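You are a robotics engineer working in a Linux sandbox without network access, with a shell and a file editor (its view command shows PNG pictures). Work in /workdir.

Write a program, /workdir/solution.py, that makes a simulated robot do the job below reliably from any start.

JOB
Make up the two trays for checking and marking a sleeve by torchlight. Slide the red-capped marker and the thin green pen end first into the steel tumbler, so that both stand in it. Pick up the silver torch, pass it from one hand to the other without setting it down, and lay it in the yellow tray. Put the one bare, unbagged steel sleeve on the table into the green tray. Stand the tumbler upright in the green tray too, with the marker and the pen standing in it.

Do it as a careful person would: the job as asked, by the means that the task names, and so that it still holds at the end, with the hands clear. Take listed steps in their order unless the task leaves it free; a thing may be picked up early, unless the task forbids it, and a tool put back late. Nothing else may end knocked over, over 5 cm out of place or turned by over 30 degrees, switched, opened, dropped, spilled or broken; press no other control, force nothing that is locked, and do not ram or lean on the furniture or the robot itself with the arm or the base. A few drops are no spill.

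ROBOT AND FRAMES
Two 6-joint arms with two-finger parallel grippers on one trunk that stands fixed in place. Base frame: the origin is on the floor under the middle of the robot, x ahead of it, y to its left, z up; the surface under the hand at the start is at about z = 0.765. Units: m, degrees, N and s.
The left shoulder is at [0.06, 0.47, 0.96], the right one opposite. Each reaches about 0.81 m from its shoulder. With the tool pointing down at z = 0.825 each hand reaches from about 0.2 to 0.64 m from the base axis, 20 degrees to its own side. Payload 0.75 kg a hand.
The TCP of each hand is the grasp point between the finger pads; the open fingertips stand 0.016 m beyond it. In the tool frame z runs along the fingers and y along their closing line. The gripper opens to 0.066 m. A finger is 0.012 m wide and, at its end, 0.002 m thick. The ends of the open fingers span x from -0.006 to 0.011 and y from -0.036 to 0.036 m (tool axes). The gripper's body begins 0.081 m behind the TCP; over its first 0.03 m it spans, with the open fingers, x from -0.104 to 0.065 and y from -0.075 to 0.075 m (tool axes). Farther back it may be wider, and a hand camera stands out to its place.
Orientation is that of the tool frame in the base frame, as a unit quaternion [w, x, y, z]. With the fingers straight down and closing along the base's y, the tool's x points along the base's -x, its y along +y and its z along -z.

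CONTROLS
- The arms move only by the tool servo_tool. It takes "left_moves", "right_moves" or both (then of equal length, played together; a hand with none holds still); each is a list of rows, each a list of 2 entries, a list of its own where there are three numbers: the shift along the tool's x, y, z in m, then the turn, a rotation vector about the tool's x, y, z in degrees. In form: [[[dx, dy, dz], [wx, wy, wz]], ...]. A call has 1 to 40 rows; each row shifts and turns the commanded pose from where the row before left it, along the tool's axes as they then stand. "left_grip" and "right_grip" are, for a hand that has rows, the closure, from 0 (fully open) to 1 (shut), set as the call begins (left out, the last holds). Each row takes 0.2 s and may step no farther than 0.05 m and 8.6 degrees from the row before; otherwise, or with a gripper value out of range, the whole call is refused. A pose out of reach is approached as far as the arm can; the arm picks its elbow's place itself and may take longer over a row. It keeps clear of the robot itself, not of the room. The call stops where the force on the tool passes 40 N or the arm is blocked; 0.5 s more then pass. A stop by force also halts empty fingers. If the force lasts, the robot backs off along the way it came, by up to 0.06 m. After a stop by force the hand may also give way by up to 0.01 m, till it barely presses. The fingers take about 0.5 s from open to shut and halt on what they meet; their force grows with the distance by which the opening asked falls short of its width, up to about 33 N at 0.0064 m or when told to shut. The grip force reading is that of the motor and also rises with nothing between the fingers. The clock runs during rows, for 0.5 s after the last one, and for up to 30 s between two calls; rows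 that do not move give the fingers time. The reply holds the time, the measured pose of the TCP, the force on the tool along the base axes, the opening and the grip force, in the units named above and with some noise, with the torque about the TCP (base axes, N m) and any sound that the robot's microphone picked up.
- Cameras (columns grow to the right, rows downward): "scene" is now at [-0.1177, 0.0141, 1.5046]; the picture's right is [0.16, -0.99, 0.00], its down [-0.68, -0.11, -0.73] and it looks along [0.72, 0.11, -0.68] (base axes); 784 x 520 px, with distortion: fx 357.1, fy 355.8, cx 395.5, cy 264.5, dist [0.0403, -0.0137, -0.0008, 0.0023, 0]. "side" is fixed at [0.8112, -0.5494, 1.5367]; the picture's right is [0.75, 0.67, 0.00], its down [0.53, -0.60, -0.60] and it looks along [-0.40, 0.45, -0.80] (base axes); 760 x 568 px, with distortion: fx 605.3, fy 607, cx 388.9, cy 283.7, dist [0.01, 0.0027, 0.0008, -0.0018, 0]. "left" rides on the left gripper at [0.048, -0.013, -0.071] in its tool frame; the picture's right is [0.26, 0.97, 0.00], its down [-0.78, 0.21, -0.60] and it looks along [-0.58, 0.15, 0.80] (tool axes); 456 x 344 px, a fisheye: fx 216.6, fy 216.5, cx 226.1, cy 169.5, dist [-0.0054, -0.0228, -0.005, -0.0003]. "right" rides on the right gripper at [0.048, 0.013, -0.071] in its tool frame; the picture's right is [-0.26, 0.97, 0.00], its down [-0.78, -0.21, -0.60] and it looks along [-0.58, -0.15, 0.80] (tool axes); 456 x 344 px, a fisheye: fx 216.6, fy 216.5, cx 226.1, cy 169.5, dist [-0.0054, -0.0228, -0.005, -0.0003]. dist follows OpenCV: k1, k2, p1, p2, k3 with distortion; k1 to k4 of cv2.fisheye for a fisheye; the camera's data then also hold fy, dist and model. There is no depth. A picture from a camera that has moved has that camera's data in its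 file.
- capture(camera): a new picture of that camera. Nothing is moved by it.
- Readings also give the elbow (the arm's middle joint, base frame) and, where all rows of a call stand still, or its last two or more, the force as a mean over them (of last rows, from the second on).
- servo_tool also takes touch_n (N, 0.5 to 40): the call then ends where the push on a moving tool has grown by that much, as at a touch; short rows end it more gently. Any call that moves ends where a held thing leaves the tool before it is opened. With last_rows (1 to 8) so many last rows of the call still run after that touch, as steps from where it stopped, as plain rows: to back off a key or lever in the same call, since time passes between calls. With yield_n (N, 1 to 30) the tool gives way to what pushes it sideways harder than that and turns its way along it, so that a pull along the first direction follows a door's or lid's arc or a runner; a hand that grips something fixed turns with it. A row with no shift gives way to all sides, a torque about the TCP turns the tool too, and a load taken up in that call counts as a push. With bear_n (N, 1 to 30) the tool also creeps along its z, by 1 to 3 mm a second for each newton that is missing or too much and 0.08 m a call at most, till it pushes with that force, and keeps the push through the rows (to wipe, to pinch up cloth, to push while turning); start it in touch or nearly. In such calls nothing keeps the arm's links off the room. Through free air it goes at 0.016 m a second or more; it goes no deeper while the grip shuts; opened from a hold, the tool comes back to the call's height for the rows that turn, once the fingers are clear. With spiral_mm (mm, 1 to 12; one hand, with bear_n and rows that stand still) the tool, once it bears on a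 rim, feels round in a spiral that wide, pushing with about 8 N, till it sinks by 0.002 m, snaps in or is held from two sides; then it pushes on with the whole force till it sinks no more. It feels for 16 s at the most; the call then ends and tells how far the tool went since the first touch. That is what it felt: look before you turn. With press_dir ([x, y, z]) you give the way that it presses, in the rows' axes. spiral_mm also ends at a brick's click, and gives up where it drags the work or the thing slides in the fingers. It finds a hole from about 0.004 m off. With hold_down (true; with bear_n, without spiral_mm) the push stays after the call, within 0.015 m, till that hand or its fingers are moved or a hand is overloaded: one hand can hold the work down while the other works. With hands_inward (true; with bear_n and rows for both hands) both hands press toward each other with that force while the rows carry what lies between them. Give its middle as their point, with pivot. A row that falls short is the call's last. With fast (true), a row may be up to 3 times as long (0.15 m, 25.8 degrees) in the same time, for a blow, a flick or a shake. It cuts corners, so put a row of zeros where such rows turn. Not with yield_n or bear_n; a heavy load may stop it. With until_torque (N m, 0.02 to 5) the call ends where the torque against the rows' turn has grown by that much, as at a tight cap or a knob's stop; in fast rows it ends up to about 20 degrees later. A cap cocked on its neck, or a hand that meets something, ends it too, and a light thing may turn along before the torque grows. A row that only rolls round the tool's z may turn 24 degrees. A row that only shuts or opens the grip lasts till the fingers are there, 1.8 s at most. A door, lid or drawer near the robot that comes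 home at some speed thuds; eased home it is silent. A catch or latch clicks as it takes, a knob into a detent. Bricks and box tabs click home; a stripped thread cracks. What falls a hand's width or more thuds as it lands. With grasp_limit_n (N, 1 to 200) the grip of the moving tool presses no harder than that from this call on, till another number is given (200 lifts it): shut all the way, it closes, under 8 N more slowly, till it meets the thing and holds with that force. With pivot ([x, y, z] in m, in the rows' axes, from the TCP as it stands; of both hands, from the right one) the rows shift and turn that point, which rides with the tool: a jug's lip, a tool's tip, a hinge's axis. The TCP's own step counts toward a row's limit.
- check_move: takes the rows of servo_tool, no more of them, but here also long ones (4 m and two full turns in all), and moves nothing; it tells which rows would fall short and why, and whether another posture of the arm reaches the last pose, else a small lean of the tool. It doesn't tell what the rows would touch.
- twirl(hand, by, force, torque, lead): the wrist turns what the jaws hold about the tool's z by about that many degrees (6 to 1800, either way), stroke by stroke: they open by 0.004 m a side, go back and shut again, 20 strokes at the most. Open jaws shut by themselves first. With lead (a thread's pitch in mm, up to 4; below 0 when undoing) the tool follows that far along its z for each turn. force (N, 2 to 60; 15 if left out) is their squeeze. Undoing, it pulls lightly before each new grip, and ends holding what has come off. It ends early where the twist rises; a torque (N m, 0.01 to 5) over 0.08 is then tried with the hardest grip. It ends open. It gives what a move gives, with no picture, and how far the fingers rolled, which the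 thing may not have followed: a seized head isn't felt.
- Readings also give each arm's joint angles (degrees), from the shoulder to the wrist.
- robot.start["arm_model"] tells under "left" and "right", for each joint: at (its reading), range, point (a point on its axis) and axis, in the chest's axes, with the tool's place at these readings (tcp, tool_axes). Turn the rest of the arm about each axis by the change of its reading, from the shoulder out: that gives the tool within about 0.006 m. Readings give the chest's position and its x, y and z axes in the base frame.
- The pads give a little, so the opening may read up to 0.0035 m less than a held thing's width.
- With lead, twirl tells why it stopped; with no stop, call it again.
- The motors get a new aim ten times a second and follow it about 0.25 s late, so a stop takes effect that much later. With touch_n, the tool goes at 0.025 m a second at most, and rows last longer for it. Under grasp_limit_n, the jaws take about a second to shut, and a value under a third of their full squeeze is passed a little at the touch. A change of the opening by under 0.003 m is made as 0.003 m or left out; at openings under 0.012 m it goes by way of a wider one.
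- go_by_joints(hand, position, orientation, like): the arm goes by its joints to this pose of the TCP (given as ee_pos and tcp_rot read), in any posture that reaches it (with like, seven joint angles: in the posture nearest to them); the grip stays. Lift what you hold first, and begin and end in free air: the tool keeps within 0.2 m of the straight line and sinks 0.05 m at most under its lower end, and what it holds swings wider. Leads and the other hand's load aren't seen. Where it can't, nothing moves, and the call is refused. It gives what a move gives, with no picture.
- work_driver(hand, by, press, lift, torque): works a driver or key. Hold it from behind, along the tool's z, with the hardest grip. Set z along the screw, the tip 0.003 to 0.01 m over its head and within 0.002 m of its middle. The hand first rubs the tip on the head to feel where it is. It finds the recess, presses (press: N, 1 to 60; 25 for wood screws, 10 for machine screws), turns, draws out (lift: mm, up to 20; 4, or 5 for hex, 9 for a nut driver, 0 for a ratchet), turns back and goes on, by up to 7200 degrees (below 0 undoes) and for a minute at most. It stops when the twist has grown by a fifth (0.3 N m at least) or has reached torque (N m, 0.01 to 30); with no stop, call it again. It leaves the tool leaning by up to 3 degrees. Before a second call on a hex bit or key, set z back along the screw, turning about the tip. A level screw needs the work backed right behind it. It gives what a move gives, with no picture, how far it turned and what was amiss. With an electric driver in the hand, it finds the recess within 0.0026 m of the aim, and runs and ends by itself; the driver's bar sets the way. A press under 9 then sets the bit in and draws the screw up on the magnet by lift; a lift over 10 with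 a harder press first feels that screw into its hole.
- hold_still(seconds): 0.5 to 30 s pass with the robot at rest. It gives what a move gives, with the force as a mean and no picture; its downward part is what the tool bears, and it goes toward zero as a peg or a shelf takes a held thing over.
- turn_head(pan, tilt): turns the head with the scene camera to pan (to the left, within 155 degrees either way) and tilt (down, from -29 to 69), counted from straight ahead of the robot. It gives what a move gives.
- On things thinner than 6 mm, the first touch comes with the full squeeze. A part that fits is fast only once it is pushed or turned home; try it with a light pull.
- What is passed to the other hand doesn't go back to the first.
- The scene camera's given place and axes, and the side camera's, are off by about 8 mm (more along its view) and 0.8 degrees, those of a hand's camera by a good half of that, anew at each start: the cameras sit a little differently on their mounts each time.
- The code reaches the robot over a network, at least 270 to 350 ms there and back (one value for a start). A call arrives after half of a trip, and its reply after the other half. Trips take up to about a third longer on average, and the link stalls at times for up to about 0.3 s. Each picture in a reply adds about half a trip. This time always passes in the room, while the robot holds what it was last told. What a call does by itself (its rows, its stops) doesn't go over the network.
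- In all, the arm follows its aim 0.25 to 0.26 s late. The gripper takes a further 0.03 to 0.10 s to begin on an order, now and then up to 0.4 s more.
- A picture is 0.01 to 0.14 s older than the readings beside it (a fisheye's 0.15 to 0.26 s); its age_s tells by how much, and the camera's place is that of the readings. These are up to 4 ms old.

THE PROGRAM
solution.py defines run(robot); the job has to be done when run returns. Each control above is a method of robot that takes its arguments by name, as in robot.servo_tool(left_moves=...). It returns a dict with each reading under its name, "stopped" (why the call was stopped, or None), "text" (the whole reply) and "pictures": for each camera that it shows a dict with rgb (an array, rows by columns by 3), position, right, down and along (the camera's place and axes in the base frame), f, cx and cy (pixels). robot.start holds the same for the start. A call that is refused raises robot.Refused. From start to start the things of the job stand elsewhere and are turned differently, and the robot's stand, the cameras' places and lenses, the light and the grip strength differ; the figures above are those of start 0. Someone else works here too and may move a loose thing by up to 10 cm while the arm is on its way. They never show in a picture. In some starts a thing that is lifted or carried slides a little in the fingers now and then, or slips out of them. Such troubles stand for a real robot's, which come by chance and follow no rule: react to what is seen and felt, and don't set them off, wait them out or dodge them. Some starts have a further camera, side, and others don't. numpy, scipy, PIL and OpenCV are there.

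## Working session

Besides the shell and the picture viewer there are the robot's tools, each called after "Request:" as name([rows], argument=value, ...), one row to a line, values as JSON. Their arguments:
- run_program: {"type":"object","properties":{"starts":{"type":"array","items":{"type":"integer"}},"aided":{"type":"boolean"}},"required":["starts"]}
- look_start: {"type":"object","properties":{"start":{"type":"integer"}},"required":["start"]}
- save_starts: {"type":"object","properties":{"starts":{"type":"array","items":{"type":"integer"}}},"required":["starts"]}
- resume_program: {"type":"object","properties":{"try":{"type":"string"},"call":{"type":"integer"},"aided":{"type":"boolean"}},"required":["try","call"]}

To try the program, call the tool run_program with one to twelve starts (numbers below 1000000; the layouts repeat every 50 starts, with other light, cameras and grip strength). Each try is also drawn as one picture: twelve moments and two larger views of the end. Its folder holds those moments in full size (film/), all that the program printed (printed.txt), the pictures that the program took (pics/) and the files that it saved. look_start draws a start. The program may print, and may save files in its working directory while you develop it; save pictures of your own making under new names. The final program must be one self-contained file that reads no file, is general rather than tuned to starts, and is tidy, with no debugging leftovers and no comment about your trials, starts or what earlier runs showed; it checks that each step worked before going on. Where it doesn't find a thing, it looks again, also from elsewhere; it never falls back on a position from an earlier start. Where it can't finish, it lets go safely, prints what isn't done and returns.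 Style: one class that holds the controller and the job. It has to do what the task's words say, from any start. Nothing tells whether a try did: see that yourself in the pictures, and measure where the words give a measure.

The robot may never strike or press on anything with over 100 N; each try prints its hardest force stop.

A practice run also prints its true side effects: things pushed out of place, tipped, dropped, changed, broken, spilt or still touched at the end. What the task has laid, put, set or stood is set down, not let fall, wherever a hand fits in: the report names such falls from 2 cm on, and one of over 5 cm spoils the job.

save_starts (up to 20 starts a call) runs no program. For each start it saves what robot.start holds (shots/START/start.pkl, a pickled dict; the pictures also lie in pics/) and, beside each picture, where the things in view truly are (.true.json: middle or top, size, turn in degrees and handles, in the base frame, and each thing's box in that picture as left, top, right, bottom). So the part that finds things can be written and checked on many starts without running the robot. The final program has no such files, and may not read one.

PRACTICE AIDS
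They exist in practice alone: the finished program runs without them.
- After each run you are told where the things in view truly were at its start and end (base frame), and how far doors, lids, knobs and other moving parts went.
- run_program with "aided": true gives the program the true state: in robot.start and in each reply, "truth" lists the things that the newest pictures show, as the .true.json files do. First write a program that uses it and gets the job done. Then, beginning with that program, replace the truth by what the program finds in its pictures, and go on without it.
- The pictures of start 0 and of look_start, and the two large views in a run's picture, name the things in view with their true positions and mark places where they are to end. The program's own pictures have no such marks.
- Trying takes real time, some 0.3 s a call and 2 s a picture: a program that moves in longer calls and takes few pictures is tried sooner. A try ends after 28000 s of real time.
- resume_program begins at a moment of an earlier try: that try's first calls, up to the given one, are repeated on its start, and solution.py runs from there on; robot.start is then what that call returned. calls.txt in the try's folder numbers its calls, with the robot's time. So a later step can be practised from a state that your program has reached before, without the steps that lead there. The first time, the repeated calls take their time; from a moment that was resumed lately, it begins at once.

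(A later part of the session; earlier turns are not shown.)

View /workdir/v/c.png

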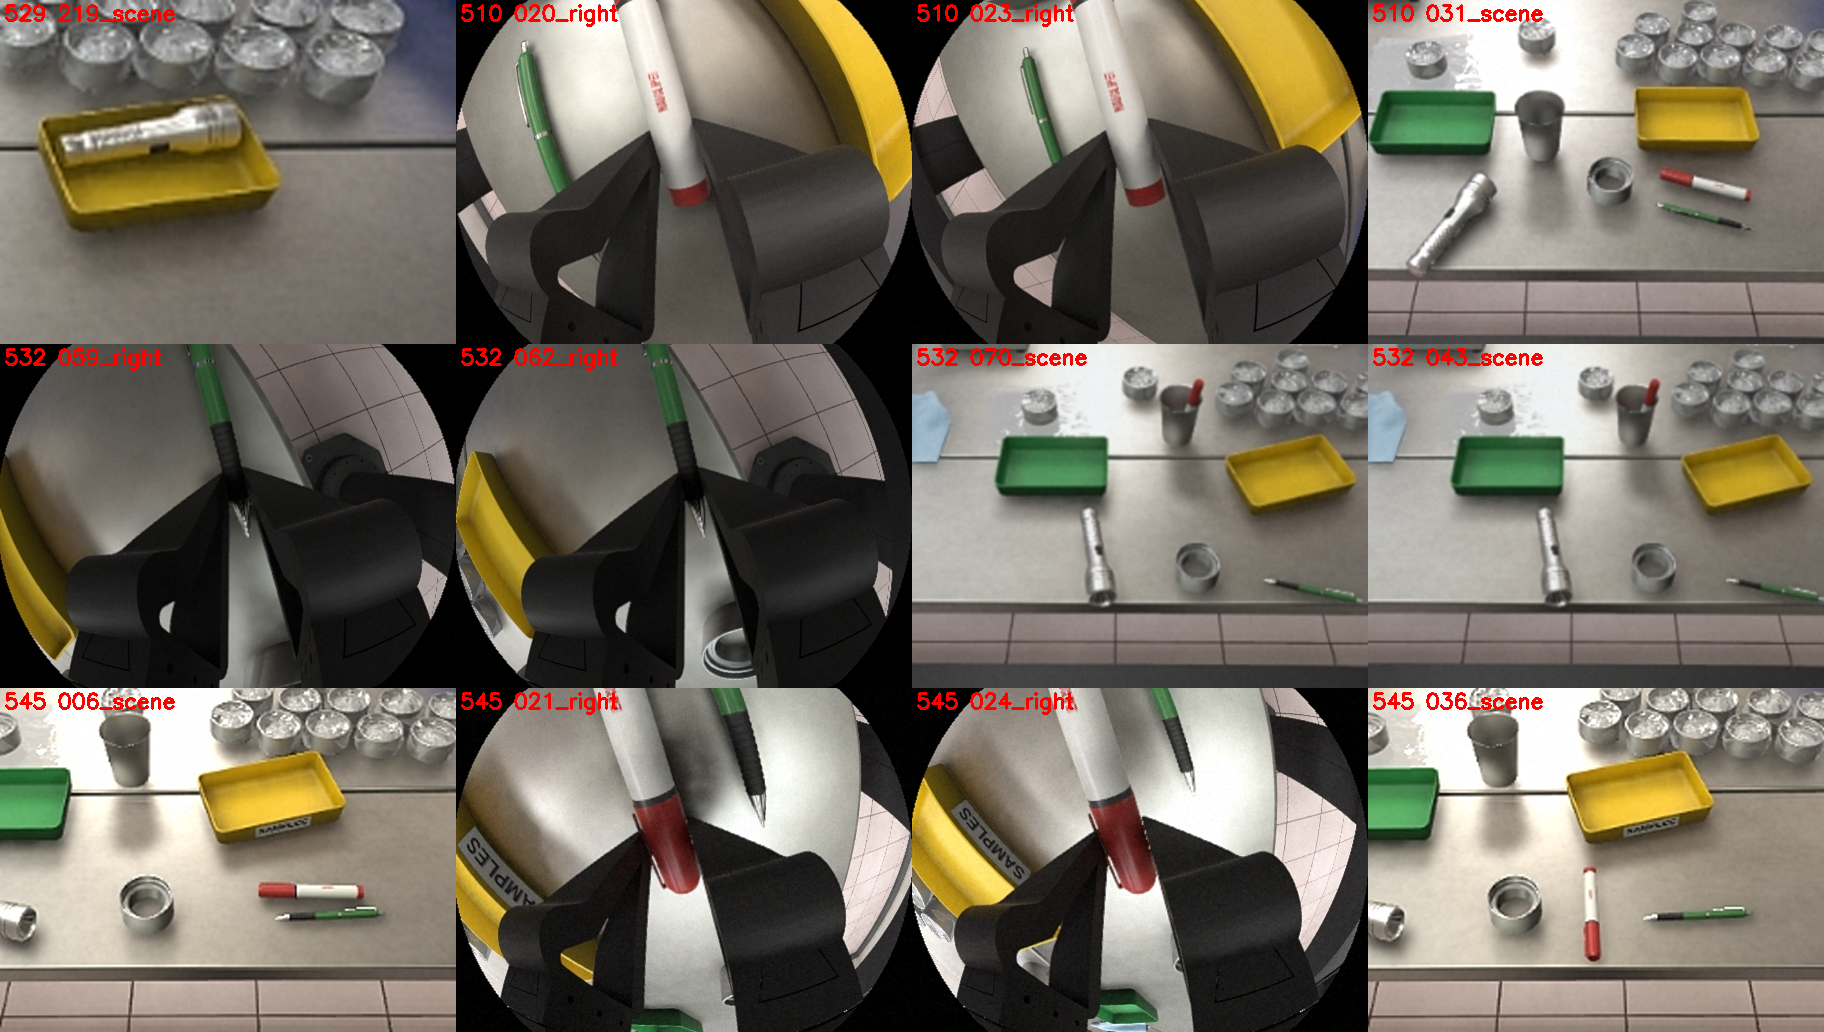

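```bash
cd /workdir && grep -n "def \|^class " solution.py | sed -n 1,140p | grep -i "class\|pen\|lay\|shift\|run" ; grep -n -i -A28 "def insert_pen\|def stand_pen\|def put_pen" solution.py | head -80; cmp solution.py runs/053_start545/solution.py && echo "same as tried"; python3 -c "import ast;ast.parse(open('solution.py').read());print('ok')"
```

```text
76:def shifted(poses, by):
375:def layers(view, blur):
663:def grasp_set(point, axes, depth, gap, cost, widths, play=ROD_PLAY):
676:def pen_grasps(name, upper_end, widths, tilts=(0, 10, 18, 26), insets=(0.024,)):
764:class Setback(Exception):
768:class Job:
820:    def opening(self, hand):
1038:    def fit_held(self, view, name, seat, play, least):
same as tried
ok
```

```bash
cd /workdir && awk 'NR>=768 && /    def /{print NR": "$0}' solution.py; grep -n -i "other hand\|within reach\|nearer\|between the" solution.py
```

```text
771:     def __init__(self, robot):
800:     def read_pose(self, hand):
804:     def posture(self, hand):
807:     def reached(self, hand, angles):
812:     def angles(self, hand, poses):
817:     def tool(self, hand):
820:     def opening(self, hand):
823:     def load(self, hand):
826:     def is_tipped(self, name):
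829:     def form(self, name):
832:     def known(self):
836:     def tray_under(self, point):
840:     def beside_trays(self, y):
845:     def pose_of(self, name):
854:     def skin(self, name):
859:     def height(self, name):
863:     def note_resting(self, name, at, doubt):
874:     def note_dropped(self, hand):
884:     def note_missed(self, name):
890:     def is_in(self, name, goal):
896:     def is_done(self, name):
911:     def calibrate(self, hand):
920:     def drift(self, hand):
930:     def aim(self, view):
937:     def link(self, view, carrier, point):
947:     def uncover(self, view, name, searching=False):
950:         def away(thing):
963:     def take_view(self, camera):
977:     def allowance(self, name, at):
982:     def sight(self, view, name, leeway=1.0, least=0.5):
1003:     def best_fit(self, view, name, form):
1024:     def discover(self, view, name):
1038:     def fit_held(self, view, name, seat, play, least):
1046:     def sight_held(self, view, name):
1064:     def has_swung(self, name):
1075:     def sight_standing(self, view, name):
1095:     def stir(self):
1099:     def look(self, camera, *wanted):
1134:     def share(self, view, name):
1140:     def last_look(self, name, goal):
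1151:     def inspect(self, hand, name, near, *also):
1188:     def overlook(self, name):
1198:     def look_round(self, names, pan, tilt):
1207:     def locate(self, *names):
1231:     def room(self, hand, points, skip):
1246:     def hand_room(self, hand, poses, gap, skip=()):
1259:     def passing_cost(self, hand, poses):
1276:     def reach_cost(self, hand, stations, load=None):
1282:     def command(self, hand, aims, gap=None):
1299:     def set_grip(self, hand, gap):
1302:     def follow(self, hand, via, pace, gap=None):
1318:     def slide(self, hand, goal, pace=0.015, gap=None):
1327:     def press(self, hand, goal, way, beyond, pace):
1336:     def travel(self, hand, goal, gap=None):
1351:     def parking(self, hand):
1360:     def park(self, hand):
1366:     def is_parked(self, hand):
1369:     def draw_in(self, hand):
1376:     def targets_in_tumbler(self, name):
1394:     def targets_in_middle(self, name):
1410:     def targets(self, name, goal):
1429:     def onward_cost(self, name, poses):
1438:     def put_costs(self, hand, name, targets, grips):
1449:     def plan_put(self, hand, name, goal, grips, gaps, grip_costs):
1455:         def crowding(some):
1473:     def detour(self, hand, poses):
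1477:     def plan_pick(self, hand, name, goal):
1484:     def plan_grasp(self, hand, name, goal, grasps):
1511:     def plan_carry(self, name, goal, hands):
1516:     def plan_step(self, name):
1532:     def plan_pass(self, giver):
1549:         def crowding(few):
1562:     def approach(self, hand, name, goal):
1577:     def close_in(self, plan):
1585:     def grasp(self, hand, name, goal):
1608:     def feels_load(self, hand):
1612:     def check_hold(self, name):
1619:     def lift(self, hand, height):
1626:     def pick(self, plan):
1640:     def pass_torch(self):
1651:     def way_down(self, name, goal):
1669:     def way_aside(self, name):
1681:         def crowding(some):
1691:     def hover(self, name, goal):
1707:     def put(self, name, goal):
1728:     def release(self, name, goal):
1741:     def carry_on(self, name):
1757:     def advance(self, name):
1779:     def recover(self, hand):
1791:     def attempt(self, step, *arguments):
1802:     def check_all(self):
1806:     def undone(self):
1809:     def work(self, steps):
1817:     def run(self):
614:    """About how far points, in the tool's frame, are from the fingers and what is between them."""
747:MIDDLE, ANYWHERE, OTHER_HAND = "middle of the table", "nearest free place", "other hand"
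948:        """Mark the part of the view in which neither hands nor nearer things hide this thing.
983:        """Fit a thing near its known place, at rest or in the other hand, and let the filter learn from it."""
1189:        """Look down on the place of a thing with the nearer hand that sees. Gives the names of what is seen."""
1232:        """The least distance from each set of points to the other hand and to the things not skipped."""
1518:        both hands reach it. For a pen that lies there already, the tumbler is brought nearer. None if there is none."""
1758:        """Take the next step that brings a thing nearer to its goal, or see that it is there.
```

```bash
cd /workdir && sed -n 1511,1531p solution.py; sed -n 1757,1830p solution.py
```

```text
    def plan_carry(self, name, goal, hands):
        """The best pick by any of these hands, or None."""
        plans = [self.plan_pick(hand, name, goal) for hand in hands]
        return min(filter(None, plans), key=lambda plan: plan.cost, default=None)

    def plan_step(self, name):
        """The next pick for a thing: straight to its goal, or, if that is awkward, first to where
        both hands reach it. For a pen that lies there already, the tumbler is brought nearer. None if there is none."""
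        goal, hands, carriers = GOALS[name], HANDS, HANDS
        if name == "torch" and self.torch_taker:
            hands = carriers = [self.torch_taker]
        elif name == "torch":
            goal, hands = OTHER_HAND, ["left" if self.pose_of(name)[1, 3] > self.pose_of(goal)[1, 3] else "right"]
        direct = None if self.is_tipped(name) else self.plan_carry(name, goal, hands)
        if direct and (direct.cost < AWKWARD or name in self.relayed):
            return direct
        if name in PENS and name in self.relayed and "tumbler" not in self.relayed:
            name = "tumbler"
        plan = self.plan_carry(name, MIDDLE, carriers)
        return direct if direct and (plan is None or plan.cost > direct.cost) else plan

    def advance(self, name):
        """Take the next step that brings a thing nearer to its goal, or see that it is there.
        Gives how many steps that counts for: a search in vain is not worth repeating often."""
        if self.tipped and GOALS[name] == "tumbler":
            name = "tumbler"
        if self.held:
            self.carry_on(*self.held)
        elif self.locate(name, GOALS[name]):
            return STEPS_A_THING // 2
        elif self.is_done(name):
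            self.checked.add(name)
        elif self.tipped and GOALS[name] == "tumbler":
            return 1
        elif plan := self.plan_step(name):
            self.pick(plan)
        else:
            print(f"Setback: neither hand can take the {name}.")
            if name not in self.overlook(name):
                self.note_missed(name)
            return STEPS_A_THING // 4
        return 1

    def recover(self, hand):
        """After a setback: lift what the hand still holds, or else ease the fingers and draw back."""
        name = self.load(hand)
        if self.feels_load(hand):
            self.lift(hand, (0.15 if name in RODS else 0.05) - self.height(name))
            return
        self.note_dropped(hand)
        if not self.is_parked(hand):
            pinching = self.opening(hand) > self.ordered_gap[hand] + 0.003 or self.reading[f"{hand}_grasp_force"] > 5
            self.set_grip(hand, self.opening(hand) + 0.02 * pinching)
            self.slide(hand, backed(self.tool(hand), 0.05))

    def attempt(self, step, *arguments):
        """Gives what the step gives, or None after a setback. From that, an empty hand draws back first."""
        try:
            return step(*arguments)
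        except Setback as setback:
            print(f"Setback: {setback}.")
        for hand in sorted(HANDS, key=lambda hand: bool(self.load(hand))):
            with contextlib.suppress(Setback):
                self.recover(hand)
        return None

    def check_all(self):
        lost = self.locate(*SHAPES)
        self.checked = {name for name in GOALS if name not in lost and self.is_done(name)}

    def undone(self):
        return [name for name in GOALS if name not in self.checked or not self.is_done(name)]

    def work(self, steps):
        """Always work at the first thing that is not seen done and has steps left; end with empty hands."""
        while names := [name for name in self.undone() if steps[name] > 0]:
            steps[names[0]] -= self.attempt(self.advance, names[0]) or 2
        for _ in range(STEPS_A_THING):
            if self.held:
                self.attempt(self.carry_on, *self.held)

    def run(self):
        for hand in HANDS:
            self.calibrate(hand)
        for hand in HANDS:
            self.attempt(self.draw_in, hand)
        self.attempt(self.check_all)
        steps = dict.fromkeys(GOALS, STEPS_A_THING)
        self.work(steps)
        self.attempt(self.check_all)
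        self.work(steps)
        undone = self.undone()
        for hand in HANDS:
            self.attempt(self.park, hand)
        for name in undone:
```

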